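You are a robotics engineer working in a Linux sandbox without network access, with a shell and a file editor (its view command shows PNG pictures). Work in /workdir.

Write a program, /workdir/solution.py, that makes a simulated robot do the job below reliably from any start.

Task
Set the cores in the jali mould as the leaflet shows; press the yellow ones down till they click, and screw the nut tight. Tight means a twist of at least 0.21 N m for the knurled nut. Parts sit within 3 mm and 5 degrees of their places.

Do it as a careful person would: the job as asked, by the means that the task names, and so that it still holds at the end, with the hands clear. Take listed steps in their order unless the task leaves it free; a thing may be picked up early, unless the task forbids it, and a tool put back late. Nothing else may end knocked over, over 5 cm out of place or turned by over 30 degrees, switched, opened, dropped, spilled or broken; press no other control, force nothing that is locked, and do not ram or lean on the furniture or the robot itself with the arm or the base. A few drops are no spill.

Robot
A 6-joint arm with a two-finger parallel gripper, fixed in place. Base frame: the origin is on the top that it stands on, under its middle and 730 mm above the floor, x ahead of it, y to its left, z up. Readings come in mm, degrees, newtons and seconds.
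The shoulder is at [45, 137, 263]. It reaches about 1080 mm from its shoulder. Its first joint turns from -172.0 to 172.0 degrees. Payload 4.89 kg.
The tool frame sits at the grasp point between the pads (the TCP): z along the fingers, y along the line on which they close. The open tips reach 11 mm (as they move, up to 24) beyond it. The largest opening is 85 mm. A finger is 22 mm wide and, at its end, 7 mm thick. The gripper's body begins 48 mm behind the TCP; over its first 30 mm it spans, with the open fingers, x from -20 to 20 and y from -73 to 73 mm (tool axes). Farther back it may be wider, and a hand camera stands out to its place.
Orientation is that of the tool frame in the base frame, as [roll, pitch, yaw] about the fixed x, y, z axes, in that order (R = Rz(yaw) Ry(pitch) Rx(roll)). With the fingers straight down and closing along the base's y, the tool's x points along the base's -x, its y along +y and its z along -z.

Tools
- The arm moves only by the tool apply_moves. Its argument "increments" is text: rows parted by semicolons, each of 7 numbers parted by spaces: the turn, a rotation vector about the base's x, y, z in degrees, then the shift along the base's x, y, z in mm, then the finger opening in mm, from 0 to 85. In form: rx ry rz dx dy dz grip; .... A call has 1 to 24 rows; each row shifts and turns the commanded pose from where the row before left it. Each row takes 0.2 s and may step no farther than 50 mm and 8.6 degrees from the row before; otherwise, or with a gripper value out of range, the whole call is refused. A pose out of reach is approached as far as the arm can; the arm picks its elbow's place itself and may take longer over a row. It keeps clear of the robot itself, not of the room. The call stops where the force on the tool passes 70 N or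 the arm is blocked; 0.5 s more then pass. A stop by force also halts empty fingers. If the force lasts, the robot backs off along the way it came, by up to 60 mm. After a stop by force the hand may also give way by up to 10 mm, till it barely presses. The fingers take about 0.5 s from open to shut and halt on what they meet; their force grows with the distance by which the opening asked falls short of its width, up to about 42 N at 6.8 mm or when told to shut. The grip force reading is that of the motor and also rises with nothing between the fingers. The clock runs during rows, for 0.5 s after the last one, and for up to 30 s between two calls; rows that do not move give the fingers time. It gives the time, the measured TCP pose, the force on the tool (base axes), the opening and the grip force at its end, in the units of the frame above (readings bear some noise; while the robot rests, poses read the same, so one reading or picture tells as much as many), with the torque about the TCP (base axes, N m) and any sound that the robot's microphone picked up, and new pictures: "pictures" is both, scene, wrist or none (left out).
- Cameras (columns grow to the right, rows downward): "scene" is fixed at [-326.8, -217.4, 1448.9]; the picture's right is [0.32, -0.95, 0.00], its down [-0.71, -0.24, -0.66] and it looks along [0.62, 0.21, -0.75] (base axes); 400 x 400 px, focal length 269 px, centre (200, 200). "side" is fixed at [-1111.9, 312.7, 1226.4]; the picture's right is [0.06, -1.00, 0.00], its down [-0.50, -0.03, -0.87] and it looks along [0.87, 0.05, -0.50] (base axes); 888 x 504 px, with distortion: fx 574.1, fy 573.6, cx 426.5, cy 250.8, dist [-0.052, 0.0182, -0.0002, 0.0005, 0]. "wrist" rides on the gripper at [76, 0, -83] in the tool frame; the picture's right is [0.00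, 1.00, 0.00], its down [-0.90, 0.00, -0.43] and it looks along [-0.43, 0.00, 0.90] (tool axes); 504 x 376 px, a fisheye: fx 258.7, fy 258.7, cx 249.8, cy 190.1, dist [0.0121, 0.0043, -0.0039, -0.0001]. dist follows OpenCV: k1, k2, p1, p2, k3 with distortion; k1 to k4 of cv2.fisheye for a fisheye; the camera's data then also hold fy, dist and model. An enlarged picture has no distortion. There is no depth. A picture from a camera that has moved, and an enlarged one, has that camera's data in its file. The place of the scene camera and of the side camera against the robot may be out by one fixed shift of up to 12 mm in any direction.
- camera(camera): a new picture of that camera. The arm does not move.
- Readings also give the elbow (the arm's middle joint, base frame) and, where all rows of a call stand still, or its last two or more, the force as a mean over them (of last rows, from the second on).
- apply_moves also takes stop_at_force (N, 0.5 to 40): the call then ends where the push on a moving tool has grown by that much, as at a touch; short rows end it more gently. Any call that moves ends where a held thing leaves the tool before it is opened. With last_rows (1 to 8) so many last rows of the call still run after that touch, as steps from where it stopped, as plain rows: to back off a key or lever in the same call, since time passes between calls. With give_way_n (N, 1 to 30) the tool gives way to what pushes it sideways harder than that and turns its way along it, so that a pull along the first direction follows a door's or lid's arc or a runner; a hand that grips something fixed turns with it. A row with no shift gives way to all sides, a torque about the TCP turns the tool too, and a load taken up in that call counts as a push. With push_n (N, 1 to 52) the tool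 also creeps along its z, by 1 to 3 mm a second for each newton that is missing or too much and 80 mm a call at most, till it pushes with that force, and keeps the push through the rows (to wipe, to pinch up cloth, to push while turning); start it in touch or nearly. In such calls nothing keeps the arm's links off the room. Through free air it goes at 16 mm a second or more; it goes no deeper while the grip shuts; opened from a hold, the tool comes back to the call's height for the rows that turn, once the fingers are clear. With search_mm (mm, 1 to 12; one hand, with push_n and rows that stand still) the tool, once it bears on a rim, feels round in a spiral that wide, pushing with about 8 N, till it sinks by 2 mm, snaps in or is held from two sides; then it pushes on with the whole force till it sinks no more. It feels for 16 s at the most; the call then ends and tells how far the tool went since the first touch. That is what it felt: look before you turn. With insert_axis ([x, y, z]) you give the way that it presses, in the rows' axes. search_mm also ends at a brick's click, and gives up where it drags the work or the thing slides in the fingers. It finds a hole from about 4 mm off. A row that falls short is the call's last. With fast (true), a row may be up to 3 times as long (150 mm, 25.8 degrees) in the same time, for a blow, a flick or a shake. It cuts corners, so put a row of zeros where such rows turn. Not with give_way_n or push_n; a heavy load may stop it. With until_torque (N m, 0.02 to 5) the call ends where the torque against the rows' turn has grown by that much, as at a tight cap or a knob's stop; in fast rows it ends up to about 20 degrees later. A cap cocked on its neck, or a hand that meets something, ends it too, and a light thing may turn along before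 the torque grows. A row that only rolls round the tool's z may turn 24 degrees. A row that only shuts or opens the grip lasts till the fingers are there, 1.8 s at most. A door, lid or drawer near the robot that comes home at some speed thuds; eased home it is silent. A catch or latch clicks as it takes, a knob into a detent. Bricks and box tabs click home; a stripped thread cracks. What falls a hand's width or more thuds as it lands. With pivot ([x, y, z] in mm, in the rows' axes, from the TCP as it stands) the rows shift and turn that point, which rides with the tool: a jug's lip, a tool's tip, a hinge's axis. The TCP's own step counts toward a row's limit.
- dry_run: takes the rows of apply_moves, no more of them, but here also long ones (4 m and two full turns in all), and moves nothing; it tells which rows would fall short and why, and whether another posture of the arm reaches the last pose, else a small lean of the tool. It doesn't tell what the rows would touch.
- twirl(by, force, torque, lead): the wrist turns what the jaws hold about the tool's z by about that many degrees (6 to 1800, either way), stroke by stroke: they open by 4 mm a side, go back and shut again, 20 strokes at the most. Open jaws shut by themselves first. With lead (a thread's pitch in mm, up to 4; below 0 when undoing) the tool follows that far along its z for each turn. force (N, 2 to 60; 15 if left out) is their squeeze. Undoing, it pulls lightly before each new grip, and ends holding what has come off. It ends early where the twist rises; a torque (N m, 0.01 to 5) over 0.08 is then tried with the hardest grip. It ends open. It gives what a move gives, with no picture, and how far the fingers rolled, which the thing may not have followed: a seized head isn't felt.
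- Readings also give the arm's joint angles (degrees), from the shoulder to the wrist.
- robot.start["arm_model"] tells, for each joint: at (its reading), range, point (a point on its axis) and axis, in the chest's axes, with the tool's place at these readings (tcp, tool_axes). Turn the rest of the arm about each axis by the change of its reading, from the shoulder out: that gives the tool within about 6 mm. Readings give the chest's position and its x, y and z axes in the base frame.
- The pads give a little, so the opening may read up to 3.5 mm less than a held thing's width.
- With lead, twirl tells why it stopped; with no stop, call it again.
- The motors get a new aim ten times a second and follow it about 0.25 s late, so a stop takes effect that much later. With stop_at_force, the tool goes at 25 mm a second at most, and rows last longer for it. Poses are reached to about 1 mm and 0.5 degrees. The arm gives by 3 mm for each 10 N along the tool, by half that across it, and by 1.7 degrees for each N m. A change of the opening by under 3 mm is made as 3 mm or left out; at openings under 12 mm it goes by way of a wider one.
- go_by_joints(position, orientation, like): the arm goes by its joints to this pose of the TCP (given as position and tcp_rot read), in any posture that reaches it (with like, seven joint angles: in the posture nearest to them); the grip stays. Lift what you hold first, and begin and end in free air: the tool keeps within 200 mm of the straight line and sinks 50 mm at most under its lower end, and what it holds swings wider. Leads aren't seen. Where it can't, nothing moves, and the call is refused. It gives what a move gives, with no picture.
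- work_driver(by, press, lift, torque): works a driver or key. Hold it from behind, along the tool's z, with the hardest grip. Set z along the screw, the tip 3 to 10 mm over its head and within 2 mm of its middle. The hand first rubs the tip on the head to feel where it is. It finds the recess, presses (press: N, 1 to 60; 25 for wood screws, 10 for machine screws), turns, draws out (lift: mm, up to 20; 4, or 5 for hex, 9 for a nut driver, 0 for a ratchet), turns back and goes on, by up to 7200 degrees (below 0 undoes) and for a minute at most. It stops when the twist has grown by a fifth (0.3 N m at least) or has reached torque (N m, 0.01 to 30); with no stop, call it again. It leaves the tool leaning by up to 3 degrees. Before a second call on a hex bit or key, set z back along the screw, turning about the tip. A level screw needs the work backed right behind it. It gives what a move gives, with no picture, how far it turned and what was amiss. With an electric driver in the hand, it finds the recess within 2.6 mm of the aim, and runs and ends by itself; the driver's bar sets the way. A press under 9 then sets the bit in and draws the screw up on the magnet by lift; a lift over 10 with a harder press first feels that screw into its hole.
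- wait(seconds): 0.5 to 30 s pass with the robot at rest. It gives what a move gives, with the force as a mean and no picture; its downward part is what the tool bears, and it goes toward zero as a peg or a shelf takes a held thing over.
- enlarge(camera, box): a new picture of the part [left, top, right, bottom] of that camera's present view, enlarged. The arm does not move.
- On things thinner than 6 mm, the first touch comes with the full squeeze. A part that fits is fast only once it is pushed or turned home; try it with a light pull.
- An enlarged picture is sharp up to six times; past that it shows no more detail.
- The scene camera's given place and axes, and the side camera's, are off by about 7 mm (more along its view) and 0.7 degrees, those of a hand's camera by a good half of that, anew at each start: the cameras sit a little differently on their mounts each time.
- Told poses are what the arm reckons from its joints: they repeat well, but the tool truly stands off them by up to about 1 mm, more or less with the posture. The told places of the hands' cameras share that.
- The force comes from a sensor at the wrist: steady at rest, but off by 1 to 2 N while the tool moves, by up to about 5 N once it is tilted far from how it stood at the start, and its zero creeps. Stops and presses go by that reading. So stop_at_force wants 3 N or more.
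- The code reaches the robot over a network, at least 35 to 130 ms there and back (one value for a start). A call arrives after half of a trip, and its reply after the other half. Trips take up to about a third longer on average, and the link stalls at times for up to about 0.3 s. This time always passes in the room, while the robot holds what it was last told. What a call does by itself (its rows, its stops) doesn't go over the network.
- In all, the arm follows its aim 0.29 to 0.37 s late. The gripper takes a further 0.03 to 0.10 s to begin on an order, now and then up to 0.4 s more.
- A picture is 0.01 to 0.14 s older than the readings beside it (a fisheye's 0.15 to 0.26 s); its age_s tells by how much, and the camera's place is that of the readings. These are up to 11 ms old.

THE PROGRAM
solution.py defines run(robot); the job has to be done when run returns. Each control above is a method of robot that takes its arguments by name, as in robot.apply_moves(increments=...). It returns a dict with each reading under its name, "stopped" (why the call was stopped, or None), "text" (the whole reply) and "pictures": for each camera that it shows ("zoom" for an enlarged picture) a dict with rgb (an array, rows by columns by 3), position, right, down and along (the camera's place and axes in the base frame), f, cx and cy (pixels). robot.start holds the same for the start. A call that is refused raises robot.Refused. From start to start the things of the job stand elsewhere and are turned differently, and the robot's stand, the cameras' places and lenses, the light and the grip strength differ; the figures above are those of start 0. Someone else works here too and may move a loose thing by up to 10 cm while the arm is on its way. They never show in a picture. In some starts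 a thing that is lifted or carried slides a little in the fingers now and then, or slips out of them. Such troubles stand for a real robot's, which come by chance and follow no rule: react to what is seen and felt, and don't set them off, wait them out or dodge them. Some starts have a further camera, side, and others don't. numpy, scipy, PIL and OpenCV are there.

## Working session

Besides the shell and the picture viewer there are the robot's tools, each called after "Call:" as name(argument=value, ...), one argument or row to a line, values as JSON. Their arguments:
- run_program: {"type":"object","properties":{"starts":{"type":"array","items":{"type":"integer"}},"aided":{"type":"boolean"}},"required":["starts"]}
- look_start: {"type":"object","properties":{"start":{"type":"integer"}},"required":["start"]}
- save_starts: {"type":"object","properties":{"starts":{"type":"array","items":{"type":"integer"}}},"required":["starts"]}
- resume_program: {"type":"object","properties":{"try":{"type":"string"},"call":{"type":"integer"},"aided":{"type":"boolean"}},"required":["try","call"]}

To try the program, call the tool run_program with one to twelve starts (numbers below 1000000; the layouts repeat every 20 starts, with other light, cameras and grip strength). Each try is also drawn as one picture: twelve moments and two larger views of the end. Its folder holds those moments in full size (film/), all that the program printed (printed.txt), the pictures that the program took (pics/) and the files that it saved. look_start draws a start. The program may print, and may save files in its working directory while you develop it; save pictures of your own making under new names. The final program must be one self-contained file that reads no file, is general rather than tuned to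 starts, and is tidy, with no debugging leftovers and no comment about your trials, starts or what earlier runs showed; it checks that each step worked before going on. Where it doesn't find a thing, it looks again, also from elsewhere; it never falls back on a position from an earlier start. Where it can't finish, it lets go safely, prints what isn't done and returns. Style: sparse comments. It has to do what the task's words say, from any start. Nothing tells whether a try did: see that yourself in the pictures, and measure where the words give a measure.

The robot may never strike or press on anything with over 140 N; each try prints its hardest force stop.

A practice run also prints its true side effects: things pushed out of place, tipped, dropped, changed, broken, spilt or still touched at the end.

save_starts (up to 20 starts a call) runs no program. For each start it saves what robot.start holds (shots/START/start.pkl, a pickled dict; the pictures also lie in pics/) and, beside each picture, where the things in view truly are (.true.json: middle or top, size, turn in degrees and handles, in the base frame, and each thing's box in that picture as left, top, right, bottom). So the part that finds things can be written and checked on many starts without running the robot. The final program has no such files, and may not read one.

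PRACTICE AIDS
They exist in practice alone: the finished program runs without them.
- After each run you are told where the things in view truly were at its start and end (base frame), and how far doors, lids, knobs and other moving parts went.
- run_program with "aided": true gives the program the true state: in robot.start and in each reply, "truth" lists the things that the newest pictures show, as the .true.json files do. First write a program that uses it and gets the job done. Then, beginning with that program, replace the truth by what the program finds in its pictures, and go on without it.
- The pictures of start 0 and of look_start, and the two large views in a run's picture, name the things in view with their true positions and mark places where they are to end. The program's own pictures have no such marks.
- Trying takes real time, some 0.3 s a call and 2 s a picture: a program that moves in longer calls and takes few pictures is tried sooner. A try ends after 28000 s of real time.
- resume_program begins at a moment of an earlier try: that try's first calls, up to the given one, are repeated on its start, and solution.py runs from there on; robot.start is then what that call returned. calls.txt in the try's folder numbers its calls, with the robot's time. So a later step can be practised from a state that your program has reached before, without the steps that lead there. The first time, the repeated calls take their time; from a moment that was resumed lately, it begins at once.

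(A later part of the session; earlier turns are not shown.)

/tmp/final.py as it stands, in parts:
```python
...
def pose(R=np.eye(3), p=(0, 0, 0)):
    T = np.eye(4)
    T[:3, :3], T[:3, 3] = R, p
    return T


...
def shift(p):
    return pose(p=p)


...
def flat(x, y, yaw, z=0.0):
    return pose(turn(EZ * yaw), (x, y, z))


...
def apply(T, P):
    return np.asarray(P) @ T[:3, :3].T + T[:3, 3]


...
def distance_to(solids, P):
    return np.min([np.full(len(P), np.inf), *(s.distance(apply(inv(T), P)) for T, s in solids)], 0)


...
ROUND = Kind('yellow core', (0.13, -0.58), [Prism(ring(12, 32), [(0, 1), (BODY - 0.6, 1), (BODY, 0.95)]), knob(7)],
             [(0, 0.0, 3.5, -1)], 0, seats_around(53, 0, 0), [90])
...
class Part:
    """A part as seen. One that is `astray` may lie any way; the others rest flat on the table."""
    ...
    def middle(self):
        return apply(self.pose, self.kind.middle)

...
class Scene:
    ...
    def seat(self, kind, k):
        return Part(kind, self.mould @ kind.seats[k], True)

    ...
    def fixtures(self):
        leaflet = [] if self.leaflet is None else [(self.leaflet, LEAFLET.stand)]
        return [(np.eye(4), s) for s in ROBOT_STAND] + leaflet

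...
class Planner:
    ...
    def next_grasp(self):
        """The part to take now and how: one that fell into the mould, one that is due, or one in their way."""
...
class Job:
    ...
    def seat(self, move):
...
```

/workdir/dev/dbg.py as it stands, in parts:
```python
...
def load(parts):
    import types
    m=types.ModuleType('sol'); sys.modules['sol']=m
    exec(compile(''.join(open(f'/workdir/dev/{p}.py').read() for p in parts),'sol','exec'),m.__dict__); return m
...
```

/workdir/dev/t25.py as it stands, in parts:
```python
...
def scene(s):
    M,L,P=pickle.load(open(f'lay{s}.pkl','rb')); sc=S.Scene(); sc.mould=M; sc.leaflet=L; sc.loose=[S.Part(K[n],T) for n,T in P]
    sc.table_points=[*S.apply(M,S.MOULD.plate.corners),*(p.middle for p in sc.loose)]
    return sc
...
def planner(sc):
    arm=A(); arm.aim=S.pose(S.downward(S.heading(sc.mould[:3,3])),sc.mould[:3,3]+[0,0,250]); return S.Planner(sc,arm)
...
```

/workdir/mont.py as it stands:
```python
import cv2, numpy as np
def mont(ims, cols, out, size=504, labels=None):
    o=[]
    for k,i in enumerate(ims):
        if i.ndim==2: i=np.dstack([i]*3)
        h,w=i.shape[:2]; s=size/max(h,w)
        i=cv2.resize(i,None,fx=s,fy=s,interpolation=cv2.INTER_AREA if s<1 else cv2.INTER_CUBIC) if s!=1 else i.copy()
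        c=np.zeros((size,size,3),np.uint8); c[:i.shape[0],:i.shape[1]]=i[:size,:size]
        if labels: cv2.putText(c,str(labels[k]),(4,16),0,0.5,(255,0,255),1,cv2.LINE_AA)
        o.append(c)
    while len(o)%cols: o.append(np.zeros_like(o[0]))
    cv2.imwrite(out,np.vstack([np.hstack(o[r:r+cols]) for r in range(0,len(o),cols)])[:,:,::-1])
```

Call:
run_program(
  starts=[55,56,57,58,59,60,61,62,63,64],
)

```text
start 55: the program ran to its end; ended at 728 s after 306 calls; force stops 0; side effects: none; picture: runs/027_start55/film.png
truly, at the start (base frame, mm): petal core middle [938.0, -176.0, 29.0], turned -15.0 degrees; petal core middle [933.0, -352.0, 29.0], turned -29.0 degrees; petal core middle [649.0, -110.0, 29.0], turned -161.0 degrees; petal core middle [745.0, -464.0, 29.0], turned 5.0 degrees; fan core middle [101.0, -342.0, 29.0], turned 162.0 degrees; fan core middle [441.0, -128.0, 29.0], turned -77.0 degrees; fan core middle [305.0, -257.0, 29.0], turned 133.0 degrees; fan core middle [100.0, -459.0, 29.0], turned -88.0 degrees; centre core middle [265.0, -391.0, 26.0], turned -108.0 degrees; small round core middle [692.0, -285.0, 12.0], turned -179.0 degrees; small round core middle [772.0, -403.0, 12.0], turned -11.0 degrees; small round core middle [744.0, -207.0, 12.0], turned 127.0 degrees; small round core middle [789.0, -560.0, 12.0], turned 53.0 degrees; knurled nut middle [470.0, -520.0, 8.0], turned -90.0 degrees; leaflet middle [524.0, -662.0, 133.0], turned -179.0 degrees; jali mould middle [500.0, -340.0, 37.0], turned -180.0 degrees
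truly, at the end (base frame, mm): petal core middle [938.0, -176.0, 29.0], turned -15.0 degrees; petal core middle [933.0, -352.0, 29.0], turned -29.0 degrees; petal core middle [649.0, -110.0, 29.0], turned -161.0 degrees; petal core middle [745.0, -464.0, 29.0], turned 5.0 degrees; fan core middle [101.0, -342.0, 29.0], turned 162.0 degrees; fan core middle [441.0, -128.0, 29.0], turned -77.0 degrees; fan core middle [305.0, -257.0, 29.0], turned 133.0 degrees; fan core middle [100.0, -459.0, 29.0], turned -88.0 degrees; centre core middle [499.0, -339.0, 30.0], turned -63.0 degrees; small round core middle [553.0, -339.0, 33.0], turned 47.0 degrees; small round core middle [500.0, -392.0, 33.0], turned -130.0 degrees; small round core middle [500.0, -286.0, 33.0], turned -119.0 degrees; small round core middle [765.0, -651.0, 12.0], turned 169.0 degrees; leaflet middle [524.0, -662.0, 133.0], turned -179.0 degrees; jali mould middle [500.0, -339.0, 37.0], turned 180.0 degrees
Not done: seat 1 x yellow core, seat 4 x petal core, seat 4 x fan core, inspect the mould. Last trouble: no yellow core can be taken

start 56: the program ran to its end; ended at 1056 s after 586 calls; force stops 0; side effects: none; picture: runs/027_start56/film.png
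truly, at the start (base frame, mm): petal core middle [849.0, -138.0, 29.0], turned -100.0 degrees; petal core middle [915.0, -295.0, 29.0], turned 63.0 degrees; petal core middle [806.0, -293.0, 29.0], turned -73.0 degrees; petal core middle [850.0, -434.0, 29.0], turned -36.0 degrees; fan core middle [363.0, -351.0, 29.0], turned -51.0 degrees; fan core middle [306.0, -148.0, 29.0], turned 28.0 degrees; fan core middle [482.0, -480.0, 29.0], turned 170.0 degrees; fan core middle [218.0, -404.0, 29.0], turned -84.0 degrees; centre core middle [414.0, -142.0, 26.0], turned -14.0 degrees; small round core middle [1002.0, -247.0, 12.0], turned 84.0 degrees; small round core middle [770.0, -72.0, 12.0], turned 118.0 degrees; small round core middle [928.0, -126.0, 12.0], turned -26.0 degrees; small round core middle [1000.0, -59.0, 12.0], turned -175.0 degrees; knurled nut middle [365.0, -488.0, 8.0], turned -156.0 degrees
truly, at the end (base frame, mm): petal core middle [536.0, -353.0, 33.0], turned -135.0 degrees; petal core middle [536.0, -227.0, 33.0], turned 135.0 degrees; petal core middle [663.0, -354.0, 33.0], turned -45.0 degrees; petal core middle [663.0, -226.0, 33.0], turned 45.0 degrees; fan core middle [507.0, -290.0, 33.0], turned -90.0 degrees; fan core middle [693.0, -290.0, 33.0], turned 90.0 degrees; fan core middle [599.0, -197.0, 33.0], turned -180.0 degrees; fan core middle [600.0, -383.0, 33.0], turned 0.0 degrees; centre core middle [600.0, -290.0, 30.0], turned -14.0 degrees; small round core middle [600.0, -343.0, 33.0], turned 104.0 degrees; small round core middle [547.0, -290.0, 33.0], turned -4.0 degrees; small round core middle [600.0, -237.0, 33.0], turned 86.0 degrees; small round core middle [653.0, -290.0, 33.0], turned 47.0 degrees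; knurled nut middle [600.0, -290.0, 64.0], turned -131.0 degrees; jali mould middle [600.0, -290.0, 37.0], turned 180.0 degrees; leaflet middle [614.0, -619.0, 133.0], turned 179.0 degrees

start 57: the program ran to its end; ended at 937 s after 523 calls; force stops 0; side effects: none; picture: runs/027_start57/film.png
truly, at the start (base frame, mm): petal core middle [860.0, -172.0, 29.0], turned 151.0 degrees; petal core middle [690.0, -366.0, 29.0], turned -100.0 degrees; petal core middle [864.0, -546.0, 29.0], turned 34.0 degrees; petal core middle [721.0, -574.0, 29.0], turned 130.0 degrees; fan core middle [172.0, -173.0, 29.0], turned 103.0 degrees; fan core middle [109.0, -438.0, 29.0], turned 52.0 degrees; fan core middle [183.0, -443.0, 29.0], turned -95.0 degrees; fan core middle [259.0, -424.0, 29.0], turned -74.0 degrees; small round core middle [641.0, -16.0, 12.0], turned 23.0 degrees; small round core middle [880.0, -269.0, 12.0], turned 131.0 degrees; small round core middle [875.0, -441.0, 12.0], turned 171.0 degrees; knurled nut middle [255.0, -316.0, 8.0], turned 28.0 degrees; jali mould middle [450.0, -340.0, 37.0], turned 180.0 degrees; leaflet middle [387.0, -637.0, 133.0], turned 178.0 degrees
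truly, at the end (base frame, mm): petal core middle [514.0, -404.0, 33.0], turned 135.0 degrees; petal core middle [514.0, -276.0, 33.0], turned -135.0 degrees; petal core middle [386.0, -277.0, 33.0], turned -45.0 degrees; petal core middle [386.0, -404.0, 33.0], turned 44.0 degrees; fan core middle [450.0, -247.0, 33.0], turned 180.0 degrees; fan core middle [543.0, -340.0, 33.0], turned 90.0 degrees; fan core middle [450.0, -433.0, 33.0], turned 0.0 degrees; fan core middle [357.0, -340.0, 33.0], turned -90.0 degrees; centre core middle [450.0, -339.0, 30.0], turned 80.0 degrees; small round core middle [450.0, -287.0, 33.0], turned -135.0 degrees; small round core middle [503.0, -340.0, 33.0], turned 0.0 degrees; small round core middle [450.0, -393.0, 33.0], turned -120.0 degrees; small round core middle [397.0, -340.0, 33.0], turned 13.0 degrees; knurled nut middle [450.0, -340.0, 64.0], turned 19.0 degrees; jali mould middle [450.0, -340.0, 37.0], turned -180.0 degrees; leaflet middle [387.0, -637.0, 133.0], turned 178.0 degrees

start 58: the program ran to its end; ended at 1015 s after 568 calls; force stops 0; side effects: none; picture: runs/027_start58/film.png
truly, at the start (base frame, mm): petal core middle [739.0, -282.0, 29.0], turned 164.0 degrees; petal core middle [862.0, -464.0, 29.0], turned 30.0 degrees; petal core middle [729.0, -181.0, 29.0], turned 177.0 degrees; petal core middle [721.0, -417.0, 29.0], turned -157.0 degrees; fan core middle [352.0, -7.0, 29.0], turned 56.0 degrees; fan core middle [195.0, -331.0, 29.0], turned 86.0 degrees; fan core middle [253.0, -242.0, 29.0], turned -21.0 degrees; fan core middle [292.0, -424.0, 29.0], turned -133.0 degrees; centre core middle [117.0, -346.0, 26.0], turned 112.0 degrees; small round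 core middle [961.0, -256.0, 12.0], turned -31.0 degrees; small round core middle [512.0, -13.0, 12.0], turned -106.0 degrees; small round core middle [815.0, -201.0, 12.0], turned -97.0 degrees; small round core middle [828.0, -9.0, 12.0], turned 172.0 degrees; knurled nut middle [437.0, -96.0, 8.0], turned -47.0 degrees; jali mould middle [500.0, -290.0, 37.0], turned -180.0 degrees; leaflet middle [513.0, -613.0, 133.0], turned 177.0 degrees
truly, at the end (base frame, mm): petal core middle [563.0, -226.0, 33.0], turned -135.0 degrees; petal core middle [436.0, -354.0, 33.0], turned 45.0 degrees; petal core middle [436.0, -227.0, 33.0], turned 135.0 degrees; petal core middle [563.0, -354.0, 33.0], turned 135.0 degrees; fan core middle [593.0, -290.0, 33.0], turned 89.0 degrees; fan core middle [500.0, -197.0, 33.0], turned 180.0 degrees; fan core middle [500.0, -383.0, 33.0], turned 1.0 degrees; fan core middle [407.0, -290.0, 33.0], turned -90.0 degrees; centre core middle [500.0, -289.0, 30.0], turned 157.0 degrees; small round core middle [500.0, -343.0, 33.0], turned 107.0 degrees; small round core middle [500.0, -237.0, 33.0], turned 91.0 degrees; small round core middle [553.0, -290.0, 33.0], turned 42.0 degrees; small round core middle [447.0, -290.0, 33.0], turned -31.0 degrees; knurled nut middle [500.0, -290.0, 64.0], turned -101.0 degrees; jali mould middle [500.0, -290.0, 37.0], turned 180.0 degrees; leaflet middle [513.0, -613.0, 133.0], turned 177.0 degrees

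start 59: the program ran to its end; ended at 1036 s after 573 calls; force stops 0; side effects: none; picture: runs/027_start59/film.png
truly, at the start (base frame, mm): petal core middle [725.0, -254.0, 29.0], turned -133.0 degrees; petal core middle [554.0, -27.0, 29.0], turned -134.0 degrees; petal core middle [966.0, -138.0, 29.0], turned -17.0 degrees; petal core middle [770.0, -467.0, 29.0], turned -169.0 degrees; fan core middle [181.0, -171.0, 29.0], turned 131.0 degrees; fan core middle [283.0, -307.0, 29.0], turned 160.0 degrees; fan core middle [418.0, -7.0, 29.0], turned 115.0 degrees; fan core middle [166.0, -380.0, 29.0], turned -90.0 degrees; centre core middle [264.0, -194.0, 26.0], turned 176.0 degrees; small round core middle [848.0, -224.0, 12.0], turned 10.0 degrees; small round core middle [567.0, -468.0, 12.0], turned 170.0 degrees; small round core middle [654.0, 0.0, 12.0], turned 35.0 degrees; knurled nut middle [103.0, -296.0, 8.0], turned -135.0 degrees; jali mould middle [500.0, -290.0, 37.0], turned 180.0 degrees
truly, at the end (base frame, mm): petal core middle [564.0, -226.0, 33.0], turned -135.0 degrees; petal core middle [437.0, -226.0, 33.0], turned 135.0 degrees; petal core middle [436.0, -354.0, 33.0], turned -135.0 degrees; petal core middle [564.0, -354.0, 33.0], turned 134.0 degrees; fan core middle [500.0, -197.0, 33.0], turned 179.0 degrees; fan core middle [407.0, -290.0, 33.0], turned -91.0 degrees; fan core middle [593.0, -290.0, 33.0], turned 91.0 degrees; fan core middle [500.0, -382.0, 33.0], turned -1.0 degrees; centre core middle [500.0, -290.0, 30.0], turned -154.0 degrees; small round core middle [553.0, -290.0, 33.0], turned -166.0 degrees; small round core middle [447.0, -290.0, 33.0], turned 169.0 degrees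; small round core middle [500.0, -343.0, 33.0], turned 65.0 degrees; small round core middle [500.0, -237.0, 33.0], turned 91.0 degrees; knurled nut middle [500.0, -290.0, 64.0], turned -100.0 degrees; jali mould middle [500.0, -290.0, 37.0], turned -180.0 degrees; leaflet middle [469.0, -605.0, 133.0], turned -179.0 degrees

start 60: the program ran to its end; ended at 922 s after 517 calls; force stops 0; side effects: none; picture: runs/027_start60/film.png
truly, at the start (base frame, mm): petal core middle [689.0, -191.0, 29.0], turned -84.0 degrees; petal core middle [732.0, -395.0, 29.0], turned 122.0 degrees; petal core middle [864.0, -441.0, 29.0], turned 77.0 degrees; petal core middle [839.0, -139.0, 29.0], turned -90.0 degrees; fan core middle [281.0, -470.0, 29.0], turned -85.0 degrees; fan core middle [476.0, -91.0, 29.0], turned 176.0 degrees; fan core middle [185.0, -466.0, 29.0], turned -51.0 degrees; fan core middle [283.0, -316.0, 29.0], turned -158.0 degrees; centre core middle [267.0, -231.0, 26.0], turned 127.0 degrees; small round core middle [774.0, -262.0, 12.0], turned 61.0 degrees; small round core middle [760.0, -525.0, 12.0], turned 54.0 degrees; small round core middle [849.0, -343.0, 12.0], turned -136.0 degrees; small round core middle [768.0, -80.0, 12.0], turned 159.0 degrees; knurled nut middle [310.0, -389.0, 8.0], turned 154.0 degrees; leaflet middle [522.0, -672.0, 133.0], turned -179.0 degrees; jali mould middle [500.0, -340.0, 37.0], turned 180.0 degrees
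truly, at the end (base frame, mm): petal core middle [564.0, -276.0, 33.0], turned -135.0 degrees; petal core middle [563.0, -404.0, 33.0], turned 135.0 degrees; petal core middle [435.0, -276.0, 33.0], turned 135.0 degrees; petal core middle [436.0, -404.0, 33.0], turned -136.0 degrees; fan core middle [499.0, -432.0, 33.0], turned 0.0 degrees; fan core middle [593.0, -340.0, 33.0], turned 90.0 degrees; fan core middle [500.0, -247.0, 33.0], turned -180.0 degrees; fan core middle [407.0, -340.0, 33.0], turned -90.0 degrees; centre core middle [499.0, -340.0, 30.0], turned -159.0 degrees; small round core middle [553.0, -340.0, 33.0], turned 45.0 degrees; small round core middle [500.0, -287.0, 33.0], turned -120.0 degrees; small round core middle [500.0, -393.0, 33.0], turned 59.0 degrees; small round core middle [447.0, -340.0, 33.0], turned 44.0 degrees; knurled nut middle [500.0, -340.0, 64.0], turned 140.0 degrees; jali mould middle [500.0, -340.0, 37.0], turned 180.0 degrees; leaflet middle [522.0, -672.0, 133.0], turned -179.0 degrees

start 61: the program ran to its end; ended at 921 s after 533 calls; force stops 0; side effects: none; picture: runs/027_start61/film.png
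truly, at the start (base frame, mm): petal core middle [589.0, -133.0, 29.0], turned 54.0 degrees; petal core middle [765.0, -70.0, 29.0], turned -53.0 degrees; petal core middle [769.0, -393.0, 29.0], turned 175.0 degrees; petal core middle [934.0, -243.0, 29.0], turned 21.0 degrees; fan core middle [351.0, -157.0, 29.0], turned 100.0 degrees; fan core middle [324.0, -508.0, 29.0], turned 76.0 degrees; fan core middle [240.0, -437.0, 29.0], turned 25.0 degrees; fan core middle [437.0, -522.0, 29.0], turned 17.0 degrees; centre core middle [337.0, -401.0, 26.0], turned -71.0 degrees; small round core middle [904.0, -358.0, 12.0], turned 142.0 degrees; small round core middle [794.0, -301.0, 12.0], turned 76.0 degrees; small round core middle [777.0, -218.0, 12.0], turned -115.0 degrees; small round core middle [774.0, -503.0, 12.0], turned -15.0 degrees; knurled nut middle [203.0, -276.0, 8.0], turned 110.0 degrees; jali mould middle [550.0, -340.0, 37.0], turned 180.0 degrees
truly, at the end (base frame, mm): petal core middle [614.0, -276.0, 33.0], turned 45.0 degrees; petal core middle [486.0, -403.0, 33.0], turned -135.0 degrees; petal core middle [613.0, -404.0, 33.0], turned 135.0 degrees; petal core middle [487.0, -276.0, 33.0], turned -45.0 degrees; fan core middle [550.0, -247.0, 33.0], turned 180.0 degrees; fan core middle [643.0, -340.0, 33.0], turned 90.0 degrees; fan core middle [457.0, -339.0, 33.0], turned -90.0 degrees; fan core middle [550.0, -433.0, 33.0], turned 0.0 degrees; centre core middle [550.0, -340.0, 30.0], turned -44.0 degrees; small round core middle [550.0, -393.0, 33.0], turned 75.0 degrees; small round core middle [550.0, -287.0, 33.0], turned -135.0 degrees; small round core middle [603.0, -340.0, 33.0], turned 94.0 degrees; small round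 core middle [497.0, -340.0, 33.0], turned 18.0 degrees; knurled nut middle [550.0, -340.0, 64.0], turned 140.0 degrees; jali mould middle [550.0, -340.0, 37.0], turned -180.0 degrees; leaflet middle [554.0, -671.0, 133.0], turned -179.0 degrees

start 62: the program ran to its end; ended at 943 s after 517 calls; force stops 0; side effects: none; picture: runs/027_start62/film.png
truly, at the start (base frame, mm): petal core middle [710.0, -61.0, 29.0], turned 89.0 degrees; petal core middle [940.0, -228.0, 29.0], turned 110.0 degrees; petal core middle [818.0, -200.0, 29.0], turned -142.0 degrees; petal core middle [780.0, -396.0, 29.0], turned -164.0 degrees; fan core middle [168.0, -396.0, 29.0], turned 58.0 degrees; fan core middle [444.0, -517.0, 29.0], turned 168.0 degrees; fan core middle [391.0, -92.0, 29.0], turned 100.0 degrees; fan core middle [323.0, -261.0, 29.0], turned 75.0 degrees; centre core middle [352.0, -443.0, 26.0], turned -18.0 degrees; small round core middle [872.0, -429.0, 12.0], turned -68.0 degrees; small round core middle [752.0, -491.0, 12.0], turned 5.0 degrees; small round core middle [608.0, -68.0, 12.0], turned 10.0 degrees; small round core middle [981.0, -363.0, 12.0], turned 35.0 degrees; knurled nut middle [325.0, -347.0, 8.0], turned 112.0 degrees; leaflet middle [580.0, -663.0, 133.0], turned 180.0 degrees; jali mould middle [550.0, -340.0, 37.0], turned 180.0 degrees
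truly, at the end (base frame, mm): petal core middle [487.0, -403.0, 33.0], turned 45.0 degrees; petal core middle [487.0, -276.0, 33.0], turned 135.0 degrees; petal core middle [613.0, -277.0, 33.0], turned -135.0 degrees; petal core middle [613.0, -404.0, 33.0], turned 135.0 degrees; fan core middle [457.0, -340.0, 33.0], turned -90.0 degrees; fan core middle [550.0, -433.0, 33.0], turned 0.0 degrees; fan core middle [643.0, -340.0, 33.0], turned 90.0 degrees; fan core middle [550.0, -247.0, 33.0], turned 180.0 degrees; centre core middle [550.0, -340.0, 30.0], turned 12.0 degrees; small round core middle [603.0, -340.0, 33.0], turned -16.0 degrees; small round core middle [497.0, -340.0, 33.0], turned -28.0 degrees; small round core middle [550.0, -287.0, 33.0], turned 90.0 degrees; small round core middle [550.0, -393.0, 33.0], turned -2.0 degrees; knurled nut middle [550.0, -340.0, 64.0], turned 109.0 degrees; jali mould middle [550.0, -340.0, 37.0], turned 180.0 degrees; leaflet middle [580.0, -663.0, 133.0], turned 180.0 degrees

start 63: the program ran to its end; ended at 983 s after 581 calls; force stops 0; side effects: none; picture: runs/027_start63/film.png
truly, at the start (base frame, mm): petal core middle [579.0, -121.0, 29.0], turned 74.0 degrees; petal core middle [941.0, -330.0, 29.0], turned 107.0 degrees; petal core middle [866.0, -487.0, 29.0], turned 92.0 degrees; petal core middle [737.0, -487.0, 29.0], turned 92.0 degrees; fan core middle [260.0, -239.0, 29.0], turned -176.0 degrees; fan core middle [270.0, -323.0, 29.0], turned 27.0 degrees; fan core middle [301.0, -422.0, 29.0], turned 55.0 degrees; fan core middle [331.0, -527.0, 29.0], turned 163.0 degrees; centre core middle [94.0, -435.0, 26.0], turned -133.0 degrees; small round core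 middle [847.0, -130.0, 12.0], turned 173.0 degrees; small round core middle [715.0, -330.0, 12.0], turned 139.0 degrees; small round core middle [802.0, -334.0, 12.0], turned -20.0 degrees; knurled nut middle [312.0, -130.0, 8.0], turned -23.0 degrees
truly, at the end (base frame, mm): petal core middle [563.0, -276.0, 33.0], turned 45.0 degrees; petal core middle [436.0, -277.0, 33.0], turned 135.0 degrees; petal core middle [436.0, -404.0, 33.0], turned 46.0 degrees; petal core middle [564.0, -403.0, 33.0], turned 135.0 degrees; fan core middle [499.0, -247.0, 33.0], turned -180.0 degrees; fan core middle [500.0, -433.0, 33.0], turned 0.0 degrees; fan core middle [593.0, -340.0, 33.0], turned 89.0 degrees; fan core middle [407.0, -340.0, 33.0], turned -90.0 degrees; centre core middle [500.0, -339.0, 30.0], turned -90.0 degrees; small round core middle [500.0, -392.0, 33.0], turned -135.0 degrees; small round core middle [553.0, -339.0, 33.0], turned -60.0 degrees; small round core middle [500.0, -286.0, 33.0], turned 89.0 degrees; small round core middle [447.0, -339.0, 33.0], turned -171.0 degrees; knurled nut middle [500.0, -339.0, 64.0], turned -39.0 degrees; jali mould middle [500.0, -339.0, 37.0], turned 180.0 degrees; leaflet middle [515.0, -670.0, 133.0], turned -179.0 degrees

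start 64: the program ran to its end; ended at 955 s after 557 calls; force stops 0; side effects: none; picture: runs/027_start64/film.png
truly, at the start (base frame, mm): petal core middle [750.0, -296.0, 29.0], turned -2.0 degrees; petal core middle [551.0, -78.0, 29.0], turned 28.0 degrees; petal core middle [875.0, -435.0, 29.0], turned -40.0 degrees; petal core middle [736.0, -405.0, 29.0], turned 178.0 degrees; fan core middle [99.0, -278.0, 29.0], turned 122.0 degrees; fan core middle [284.0, -123.0, 29.0], turned 115.0 degrees; fan core middle [148.0, -427.0, 29.0], turned 43.0 degrees; fan core middle [316.0, -469.0, 29.0], turned 13.0 degrees; centre core middle [243.0, -285.0, 26.0], turned -114.0 degrees; small round core middle [736.0, -166.0, 12.0], turned -139.0 degrees; small round core middle [876.0, -193.0, 12.0], turned 161.0 degrees; small round core middle [945.0, -262.0, 12.0], turned 44.0 degrees; small round core middle [953.0, -319.0, 12.0], turned -162.0 degrees; knurled nut middle [249.0, -381.0, 8.0], turned -176.0 degrees; jali mould middle [500.0, -290.0, 37.0], turned 180.0 degrees; leaflet middle [568.0, -612.0, 133.0], turned 180.0 degrees
truly, at the end (base frame, mm): petal core middle [563.0, -226.0, 33.0], turned 45.0 degrees; petal core middle [436.0, -226.0, 33.0], turned -45.0 degrees; petal core middle [436.0, -354.0, 33.0], turned -135.0 degrees; petal core middle [564.0, -353.0, 33.0], turned 135.0 degrees; fan core middle [407.0, -290.0, 33.0], turned -90.0 degrees; fan core middle [500.0, -197.0, 33.0], turned -180.0 degrees; fan core middle [593.0, -290.0, 33.0], turned 90.0 degrees; fan core middle [500.0, -383.0, 33.0], turned 0.0 degrees; centre core middle [499.0, -289.0, 30.0], turned -84.0 degrees; small round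 core middle [553.0, -289.0, 33.0], turned 41.0 degrees; small round core middle [500.0, -236.0, 33.0], turned 91.0 degrees; small round core middle [447.0, -289.0, 33.0], turned 12.0 degrees; small round core middle [500.0, -342.0, 33.0], turned -26.0 degrees; knurled nut middle [500.0, -289.0, 64.0], turned -160.0 degrees; jali mould middle [500.0, -289.0, 37.0], turned 180.0 degrees; leaflet middle [568.0, -612.0, 133.0], turned 180.0 degrees
```

View /workdir/runs/027_start55/film.png

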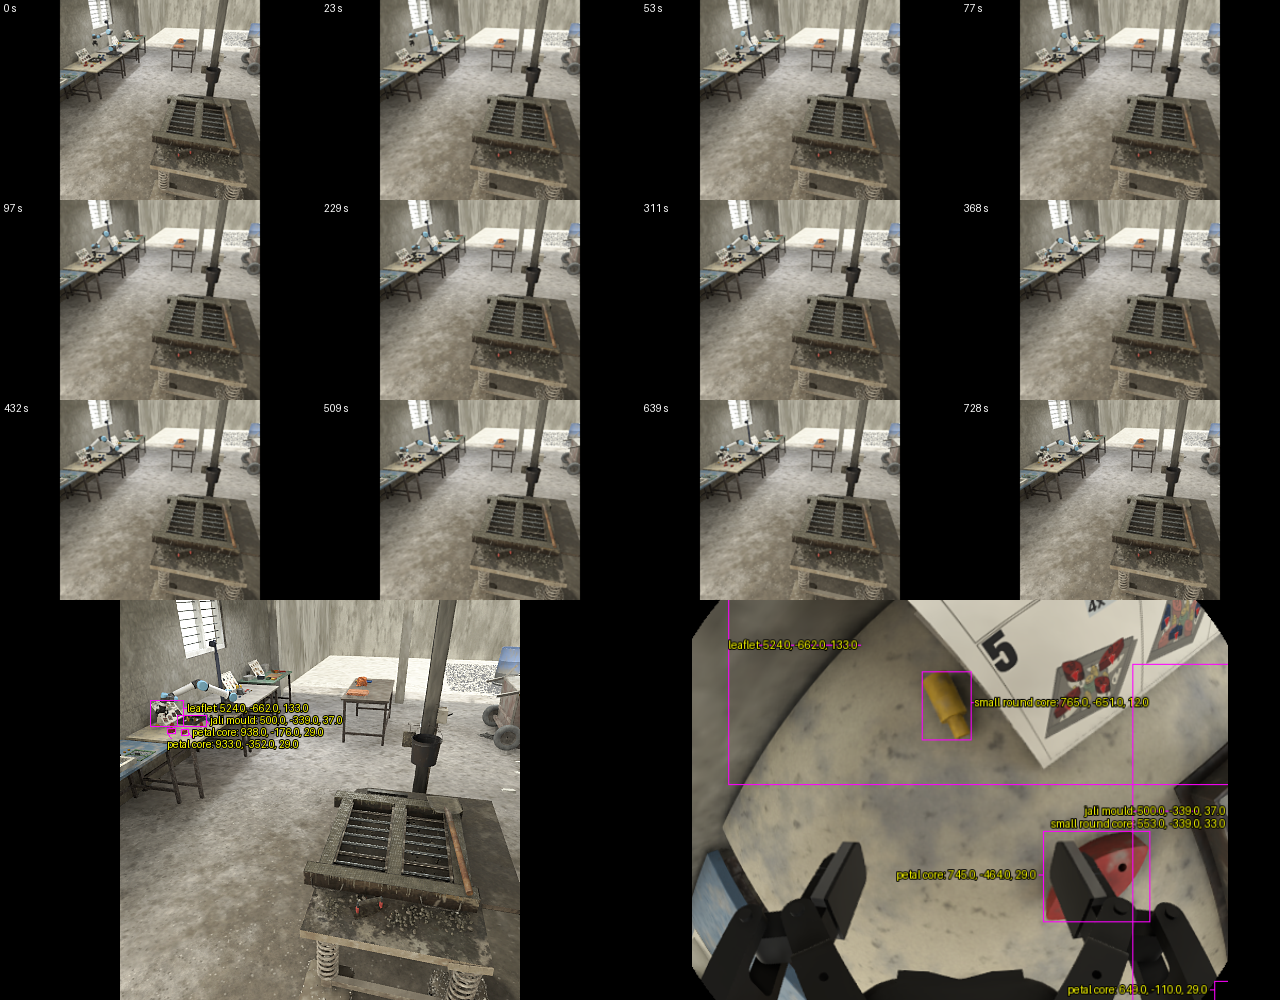

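```bash
cd /workdir/runs/027_start55 && ls; cat printed.txt; wc -l calls.txt; tail -n 110 calls.txt | cut -c1-170; ls pics | wc -l; ls pics | tail -30; cat /workdir/dev/rv.py; cat /workdir/dev/t32.py
```

```text
calls.txt
film
film.png
pics
printed.txt
solution.py
Not done: seat 1 x yellow core, seat 4 x petal core, seat 4 x fan core, inspect the mould. Last trouble: no yellow core can be taken
306 calls.txt
197 448.2 s apply_moves
198 448.4 s enlarge
199 449.7 s apply_moves
200 449.8 s enlarge
201 452.0 s apply_moves
202 457.9 s apply_moves
203 459.0 s apply_moves
204 459.1 s enlarge
205 459.3 s camera
206 460.4 s apply_moves
207 463.3 s apply_moves
208 466.0 s apply_moves
209 466.9 s apply_moves
210 468.2 s apply_moves
211 470.3 s apply_moves
212 473.9 s apply_moves
213 474.0 s camera
214 474.3 s enlarge
215 475.4 s apply_moves
216 478.7 s apply_moves
217 479.6 s apply_moves
218 479.8 s enlarge
219 481.1 s apply_moves
220 481.3 s enlarge
221 483.4 s apply_moves
222 486.2 s apply_moves
223 486.4 s enlarge
224 486.5 s camera
225 487.6 s apply_moves
226 489.9 s apply_moves
227 490.8 s apply_moves
228 490.9 s enlarge
229 494.9 s apply_moves
230 496.0 s apply_moves
231 497.9 s apply_moves
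232 499.4 s apply_moves
233 500.9 s apply_moves
234 502.6 s apply_moves
235 504.8 s apply_moves
236 509.4 s apply_moves
237 509.6 s camera
238 509.8 s enlarge
239 510.9 s apply_moves
240 514.1 s apply_moves
241 515.0 s apply_moves
242 515.1 s enlarge
243 516.2 s apply_moves
244 517.5 s apply_moves
245 520.1 s apply_moves
246 526.9 s apply_moves
247 528.4 s apply_moves
248 528.5 s camera
249 534.2 s apply_moves
250 535.9 s apply_moves
251 541.4 s apply_moves
252 542.9 s apply_moves
253 548.7 s apply_moves
254 550.2 s apply_moves
255 555.7 s apply_moves
256 557.2 s apply_moves
257 562.7 s apply_moves
258 564.2 s apply_moves
259 569.6 s apply_moves
260 571.1 s apply_moves
261 576.5 s apply_moves
262 578.0 s apply_moves
263 583.4 s apply_moves
264 584.9 s apply_moves
265 590.2 s apply_moves
266 591.7 s apply_moves
267 597.0 s apply_moves
268 598.5 s apply_moves
269 603.8 s apply_moves
270 605.3 s apply_moves
271 610.8 s apply_moves
272 612.3 s apply_moves
273 617.6 s apply_moves
274 619.1 s apply_moves
275 624.5 s apply_moves
276 626.0 s apply_moves
277 631.5 s apply_moves
278 633.0 s apply_moves
279 638.5 s apply_moves
280 640.0 s apply_moves
281 645.7 s apply_moves
282 647.2 s apply_moves
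283 652.9 s apply_moves
284 654.4 s apply_moves
285 660.0 s apply_moves
286 661.5 s apply_moves
287 667.2 s apply_moves
288 668.7 s apply_moves
289 674.4 s apply_moves
290 675.9 s apply_moves
291 681.6 s apply_moves
292 683.1 s apply_moves
293 688.9 s apply_moves
294 690.4 s apply_moves
295 695.9 s apply_moves
296 697.5 s apply_moves
297 702.9 s apply_moves
298 704.4 s apply_moves
299 709.9 s apply_moves
300 711.4 s apply_moves
301 716.9 s apply_moves
302 718.4 s apply_moves
303 723.8 s apply_moves
304 725.4 s apply_moves
305 726.5 s apply_moves
306 728.0 s apply_moves
170
224_zoom.json
224_zoom.png
226_zoom.json
226_zoom.png
231_zoom.json
231_zoom.png
232_wrist.json
232_wrist.png
240_wrist.json
240_wrist.png
241_zoom.json
241_zoom.png
245_zoom.json
245_zoom.png
247_zoom.json
247_zoom.png
251_zoom.json
251_zoom.png
252_wrist.json
252_wrist.png
256_zoom.json
256_zoom.png
266_wrist.json
266_wrist.png
267_zoom.json
267_zoom.png
271_zoom.json
271_zoom.png
277_wrist.json
277_wrist.png
from dbg import *
import glob, json
def files(run): return [f for f in sorted(glob.glob(f'/workdir/runs/{run}/pics/*.png'),key=lambda f:int(f.split('/')[-1].split('_')[0])) if 'wrist' in f or 'zoom' in f][1:]
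def getview(S,run,k):
    m=pickle.load(open(f'/workdir/runs/{run}/views.pkl','rb'))[k]; f=files(run)[k]
    p={'rgb':cv2.imread(f)[:,:,::-1],'f':m['f'][0],'fy':m['f'][1],'cx':m['centre'][0]+.5,'cy':m['centre'][1]+.5}
    if m['fisheye'] is not None: p.update(model='fisheye',dist=m['fisheye'])
    return S.View(p,m['tool'],m['mount'],m['width'],m['tint']),m
def getscene(S,m):
    K={k.name:k for k in S.LEAFLET_ORDER}; sc=S.Scene(); sc.mould,sc.leaflet=m['mould'],m['leaflet']
    sc.loose=[S.Part(K[l[0]],l[1],len(l)>4 and l[4],l[2],l[3]) for l in m['loose']]; sc.seated={(K[n],i):sc.seat(K[n],i) for n,i in m['seated']}
    return sc
if __name__=='__main__':
    run=sys.argv[1]; fs=files(run); ks=list(map(int,sys.argv[2:]))
    mont([cv2.imread(fs[k])[:,:,::-1] for k in ks],min(4,len(ks)),'/workdir/m.png',420,ks)
from rv import *
S=load(['p1_geom','p2_models','p3_vision','p4_arm','p5_find','p6_scene','p7_plan'])
class A: pass
def setup(run,k):
    m=pickle.load(open(f'/workdir/runs/{run}/views.pkl','rb'))[k]; sc=getscene(S,m)
    m0=[x for x in pickle.load(open(f'/workdir/runs/{run}/views.pkl','rb')) if len(x['loose'])>=13][0]
    sc.table_points=[*S.apply(sc.mould,S.MOULD.plate.corners),*(p.middle for p in getscene(S,m0).loose)]
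    arm=A(); arm.aim=m['tool']; return m,sc,S.Planner(sc,arm)
if __name__=='__main__':
    m,sc,pl=setup('022_start38',92)
    print(m['tool'],S.joints_at(m['tool']))
    part=min(sc.loose,key=lambda p:S.norm(p.middle-m['tool'][:3,3])); print(part.pose)
    g=S.Grasp(S.inv(part.pose)@m['tool'],24,0)
    sc.loose.remove(part)
    held=S.Part(part.kind,S.raised(part.pose,70),True); pl.arm.aim=S.raised(m['tool'],70)
    sp=pl.spots(held); print(sp)
    for moves in (1,2,3,4):
        print(moves,S.laying_costs(part.kind,[g],moves,66).round(1), len(pl.puts(held,g,moves,sp)))
    print(g.pose)
    m,sc,pl=setup('022_start39',158)
    print(m['tool'],S.joints_at(m['tool']), S.joints_at(S.raised(m['tool'],100)))
    for z in (140,150,180,220,280): print(z,S.joints_at(S.raised(m['tool'],z-m['tool'][2,3])))
```

```bash
cd /workdir/dev && cat dbg.py | head -30; python - <<'E'
from rv import *
d='/workdir/runs/027_start55/pics/'
fs=['266_wrist','267_zoom','271_zoom','277_wrist']
mont([cv2.imread(d+f+'.png')[:,:,::-1] for f in fs],4,'/workdir/m.png',420,fs)
for f in fs: print(f, json.load(open(d+f+'.json')))
E
```

```text
import numpy as np, cv2, pickle, sys, importlib.util
np.set_printoptions(precision=2, suppress=True, linewidth=170)
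sys.path.insert(0,'/workdir')
from mont import mont
def load(parts):
    import types
    m=types.ModuleType('sol'); sys.modules['sol']=m
    exec(compile(''.join(open(f'/workdir/dev/{p}.py').read() for p in parts),'sol','exec'),m.__dict__); return m
def overlay(S,view,items,scale=1,covers=()):
    im=np.clip(view.rgb,0,255).astype(np.uint8)
    if scale!=1: im=cv2.resize(im,None,fx=scale,fy=scale,interpolation=cv2.INTER_CUBIC)
    for shape,T in items:
        P,_,_,_,so=shape.edges(S.apply(S.inv(T),view.eye)); W=S.apply(T,P); h=view.hidden(W,covers)
        for p,s,hh in zip(view.project(W),so,h):
            if hh: continue
            c=[(0,255,0),(0,255,255),(255,0,255),(255,0,0)][s]
            cv2.circle(im,tuple(int(v) for v in ((p+.5)*scale-.5)*16),12,c,-1,cv2.LINE_AA,4)
    return im
def view_of(S,l,tint=(0.04,-0.15)):
    tag,rgb,f,c,tool,cam,w=l[:7]
    return S.View({'rgb':rgb,'f':f[0],'cx':c[0]+.5,'cy':c[1]+.5},tool,S.inv(tool)@cam,w,np.array(tint))
def view_of(S,l,tint=(0.04,-0.15),mount=None):
    tag,rgb,f,c,tool,cam,w=l[:7]
    p={'rgb':rgb,'f':f[0],'fy':f[1],'cx':c[0]+.5,'cy':c[1]+.5}
    if rgb.shape[:2]==(376,504) and len(l)>7 and l[7] is not None and np.ndim(l[7])==1: p.update(model='fisheye',dist=l[7])
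    return S.View(p,tool,S.inv(tool)@cam if mount is None else mount,w,np.array(tint))
266_wrist {'position': [810.0, -485.6, 183.0], 'right': [0.787, -0.5602, 0.2585], 'down': [-0.6139, -0.6693, 0.4187], 'along': [-0.0615, -0.4881, -0.8706], 'f': 258.7, 'cx': 249.8, 'cy': 190.1, 'fy': 258.7, 'dist': [0.0121, 0.0043, -0.0039, -0.0001], 'model': 'fisheye', 'age_s': 0.203}
267_zoom {'position': [810.0, -485.6, 183.1], 'right': [0.787, -0.5601, 0.2586], 'down': [-0.6139, -0.6692, 0.4187], 'along': [-0.0615, -0.4882, -0.8705], 'f': 1022.5, 'cx': 369.6, 'cy': 330.2, 'age_s': 0.185}
271_zoom {'position': [810.5, -485.8, 113.6], 'right': [0.7741, -0.5776, 0.2591], 'down': [-0.6289, -0.6552, 0.4185], 'along': [-0.0719, -0.4869, -0.8705], 'f': 665.8, 'cx': 249.6, 'cy': 156.8, 'age_s': 0.188}
277_wrist {'position': [733.9, -582.5, 199.7], 'right': [-0.7744, 0.5799, -0.2531], 'down': [0.5527, 0.8147, 0.1753], 'along': [0.3078, -0.0041, -0.9515], 'f': 258.7, 'cx': 249.8, 'cy': 190.1, 'fy': 258.7, 'dist': [0.0121, 0.0043, -0.0039, -0.0001], 'model': 'fisheye', 'age_s': 0.195}
```

View /workdir/m.png

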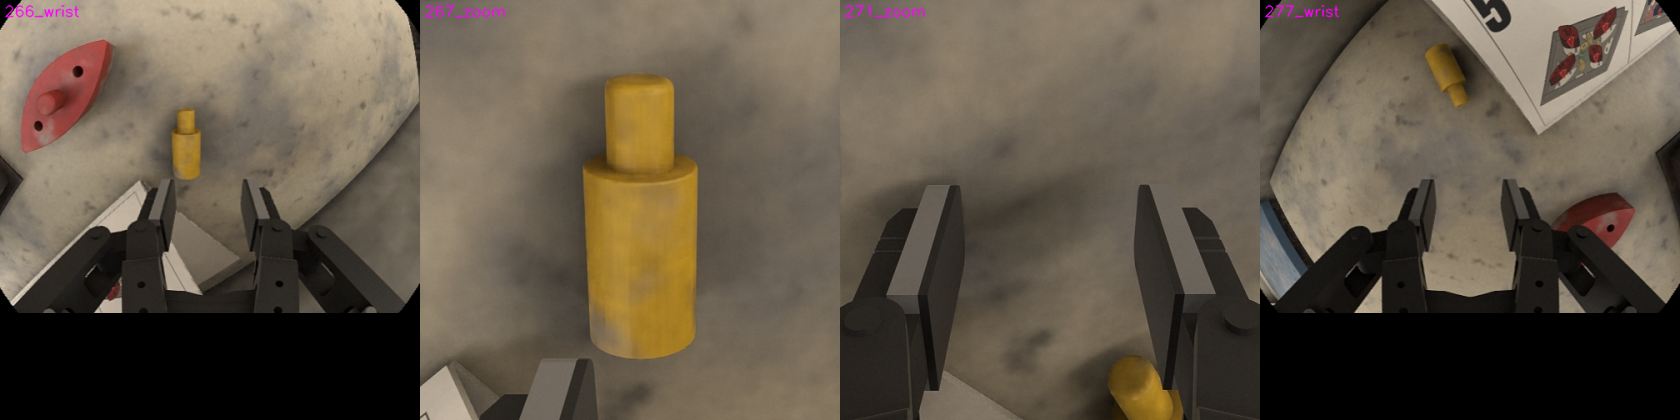

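```bash
cd /workdir/dev && cat t38.py; cat t25.py | head -50
```

```text
import t25, sys, time, numpy as np, pickle
from collections import Counter
S,K=t25.S,t25.K
def case(n):
    rng=np.random.default_rng(n); lay=n%20; sc=t25.scene(lay)
    while True:
        p=sc.loose[rng.integers(len(sc.loose))]
        if S.norm((p.middle-S.SHOULDER)[:2])>780 or S.norm((p.middle-S.SHOULDER)[:2])<350 or S.distance_to(sc.fixtures(),p.middle[None])[0]<120: break
    for k in S.LEAFLET_ORDER[:S.LEAFLET_ORDER.index(p.kind)]:
        for i in range(len(k.seats)): sc.seated[k,i]=sc.seat(k,i)
        sc.loose=[q for q in sc.loose if q.kind is not k]
    sc.loose=[q for q in sc.loose if q.kind is not p.kind]
    slip=n//20%2==0
    for _ in range(100):
        d=S.bearing(rng.uniform(0,360))*(rng.uniform(0,50) if slip else rng.uniform(50,100))
        R=p.kind.rests[rng.integers(len(p.kind.rests))] if slip else S.shift(-p.pose[:3,3]*[1,1,0])@p.pose
        T=S.flat(0,0,rng.uniform(0,360) if slip else rng.uniform(-30,30))@R
        q=S.Part(p.kind,S.shift((p.middle+d-S.apply(T,p.kind.middle))*[1,1,0])@T)
        if S.distance_to(sc.obstacles(),S.apply(q.pose,q.kind.skin)).min()>3: break
    sc.loose.append(q); return sc,q,slip,lay
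if __name__=='__main__':
    tot=Counter(); bad=[]
    for n in eval(sys.argv[1]):
        sc,p,slip,lay=case(n); pl=t25.planner(sc)
        try:
            q,g=pl.next_grasp(); r='pinch' if g.makeshift else 'ok'
            G=q.pose@g.pose; pl.route(S.shift(g.style.way_out(G))@S.raised(G,70),g.opening)
        except S.Trouble as e:
            r='FAIL'; bad.append(n); print(n,'lay',lay,'slip' if slip else 'move',p.kind.name,p.middle.round(),p.pose[:3,2].round(1),'reach',S.norm((p.middle-S.SHOULDER)[:2]).round(),'leaf',S.apply(S.inv(sc.leaflet),p.middle)[:2].round(),e,flush=True)
        tot['slip' if slip else 'move',r]+=1
    print(sorted(tot.items()),bad)
from dbg import *
import time
S=load(['p1_geom','p2_models','p3_vision','p4_arm','p5_find','p6_scene','p7_plan'])
K={k.name:k for k in S.LEAFLET_ORDER}
def scene(s):
    M,L,P=pickle.load(open(f'lay{s}.pkl','rb')); sc=S.Scene(); sc.mould=M; sc.leaflet=L; sc.loose=[S.Part(K[n],T) for n,T in P]
    sc.table_points=[*S.apply(M,S.MOULD.plate.corners),*(p.middle for p in sc.loose)]
    return sc
class A: pass
def planner(sc):
    arm=A(); arm.aim=S.pose(S.downward(S.heading(sc.mould[:3,3])),sc.mould[:3,3]+[0,0,250]); return S.Planner(sc,arm)
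def one(pl,out):
    sc,arm=pl.scene,pl.arm
    p,g=pl.next_grasp(); G=p.pose@g.pose; h=S.shift(g.style.way_out(G))@S.raised(G,70)
    pl.route(h,g.opening); arm.aim=h; sc.loose.remove(p); held=S.Part(p.kind,h@S.inv(g.pose),True)
    m=pl.destination(held,g); G2=m.goal@g.pose
    h=S.raised(G2,70 if m.seat is None else max(74,(74 if p.kind in (S.CENTRE,S.NUT) else 24)+14)-m.goal[2,3])
    pl.route(h,g.width,S.apply(S.inv(g.pose),p.kind.skin)); arm.aim=S.raised(G2,70)
    if m.seat is not None: sc.seated[p.kind,m.seat]=sc.seat(p.kind,m.seat); out.append(p.kind.name[0].upper()+('' if g.style is S.ROOMY else '!%d'%g.style.spare))
    else: sc.loose.append(S.Part(p.kind,m.goal)); out.append('%s(%d,%d,w%d%s)'%(p.kind.name[0],S.angle_between(G[:3,2],-S.EZ).round(),S.angle_between(G2[:3,2],-S.EZ).round(),g.width,'' if g.style is S.ROOMY else '!%d'%g.style.spare))
    return m
if __name__=='__main__':
  if sys.argv[1]=='rests':
    for kind in S.LEAFLET_ORDER:
      for rest in kind.rests:
        for xy in ((750,-150),(950,-330),(250,-300),(130,-74),(100,-190)):
          sc=scene(0); sc.loose=[S.Part(kind,S.flat(*xy,37)@rest)]
          for k in S.LEAFLET_ORDER[:S.LEAFLET_ORDER.index(kind)]:
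              for i in range(len(k.seats)): sc.seated[k,i]=sc.seat(k,i)
          pl=planner(sc); out=[]; t=time.time()
          try:
              for _ in range(6):
                  if one(pl,out).seat is not None: break
          except S.Trouble as e: out.append('FAIL '+str(e))
          print(kind.name,rest[2,:3].round(),xy,round(time.time()-t,1),' '.join(out),flush=True)
  else:
   for s in map(int,sys.argv[1:]):
    sc=scene(s); pl=planner(sc); t=time.time(); out=[]
    try:
        while sc.due() and len(out)<50: one(pl,out)
    except S.Trouble as e: out.append('FAIL '+str(e))
    print(s,round(time.time()-t),'s',len(out),' '.join(o for o in out if len(o)>1 and 'y(4' not in o and 'y(3' not in o),flush=True)
```

```bash
cd /workdir/dev && cat > t39.py <<'E'
import t25, numpy as np, time
S=t25.S
sc=t25.scene(15)
print(sc.leaflet, [(p.kind.name,p.middle.round()) for p in sc.loose if p.kind is S.ROUND])
for k in (S.CENTRE,S.NUT):
    sc.seated[k,0]=sc.seat(k,0)
for i in range(3): sc.seated[S.ROUND,i]=sc.seat(S.ROUND,i)
sc.loose=[q for q in sc.loose if q.kind in (S.PETAL,S.FAN)]
base=list(sc.loose)
for yaw in (150,169,190):
  for dx in (0,5,10,20):
    T=S.flat(0,0,yaw)@S.ROUND.rests[1]
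    p=S.Part(S.ROUND,S.shift((np.array([765+dx,-651,0])-S.apply(T,[0,0,29]))*[1,1,0])@T)
    sc.loose=base+[p]; pl=t25.planner(sc); t=time.time()
    try:
        q,g=pl.next_grasp(); G=q.pose@g.pose; r=(g.makeshift,g.width,g.style,G[:3,2].round(2))
    except S.Trouble as e: r=e
    print(yaw,dx,p.pose[:3,2].round(2),S.distance_to(sc.fixtures(),S.apply(p.pose,p.kind.skin)).min().round(1),r,round(time.time()-t,1))
E
python t39.py
```

```text
[[  -1.      0.02   -0.    523.4 ]
 [  -0.02   -1.     -0.   -565.35]
 [  -0.     -0.      1.      0.  ]
 [   0.      0.      0.      1.  ]] [('yellow core', array([ 697., -284.,   12.])), ('yellow core', array([ 748., -211.,   12.])), ('yellow core', array([ 786., -564.,   12.])), ('yellow core', array([ 766., -401.,   12.]))]
150 0 [0.5  0.87 0.  ] 4.6 (False, 14, Style(spare=7, gap=0.3, lean=66, run_in=0.0), array([-0.2 , -0.7 , -0.68])) 0.4
150 5 [0.5  0.87 0.  ] 9.5 (False, 14, Style(spare=7, gap=0.3, lean=66, run_in=0.0), array([-0.2 , -0.7 , -0.68])) 0.4
150 10 [0.5  0.87 0.  ] 14.5 (False, 14, Style(spare=7, gap=0.3, lean=66, run_in=0.0), array([-0.2 , -0.7 , -0.68])) 0.4
150 20 [0.5  0.87 0.  ] 24.5 (False, 14, Style(spare=7, gap=0.3, lean=66, run_in=0.0), array([-0.06, -0.55, -0.84])) 0.4
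169 0 [0.19 0.98 0.  ] 12.0 (False, 14, Style(spare=7, gap=0.3, lean=66, run_in=0.0), array([-0.31, -0.66, -0.68])) 0.3
169 5 [0.19 0.98 0.  ] 17.0 no yellow core can be taken 4.3
169 10 [0.19 0.98 0.  ] 22.0 no yellow core can be taken 3.9
169 20 [0.19 0.98 0.  ] 32.0 (False, 14, Style(spare=16, gap=2, lean=66, run_in=0.0), array([-0.13, -0.69, -0.71])) 0.3
190 0 [-0.17  0.98  0.  ] 16.4 no yellow core can be taken 4.0
190 5 [-0.17  0.98  0.  ] 21.4 no yellow core can be taken 3.9
190 10 [-0.17  0.98  0.  ] 26.4 no yellow core can be taken 3.9
190 20 [-0.17  0.98  0.  ] 36.4 (False, 14, Style(spare=7, gap=0.3, lean=66, run_in=0.0), array([-0.13, -0.53, -0.84])) 0.3
```

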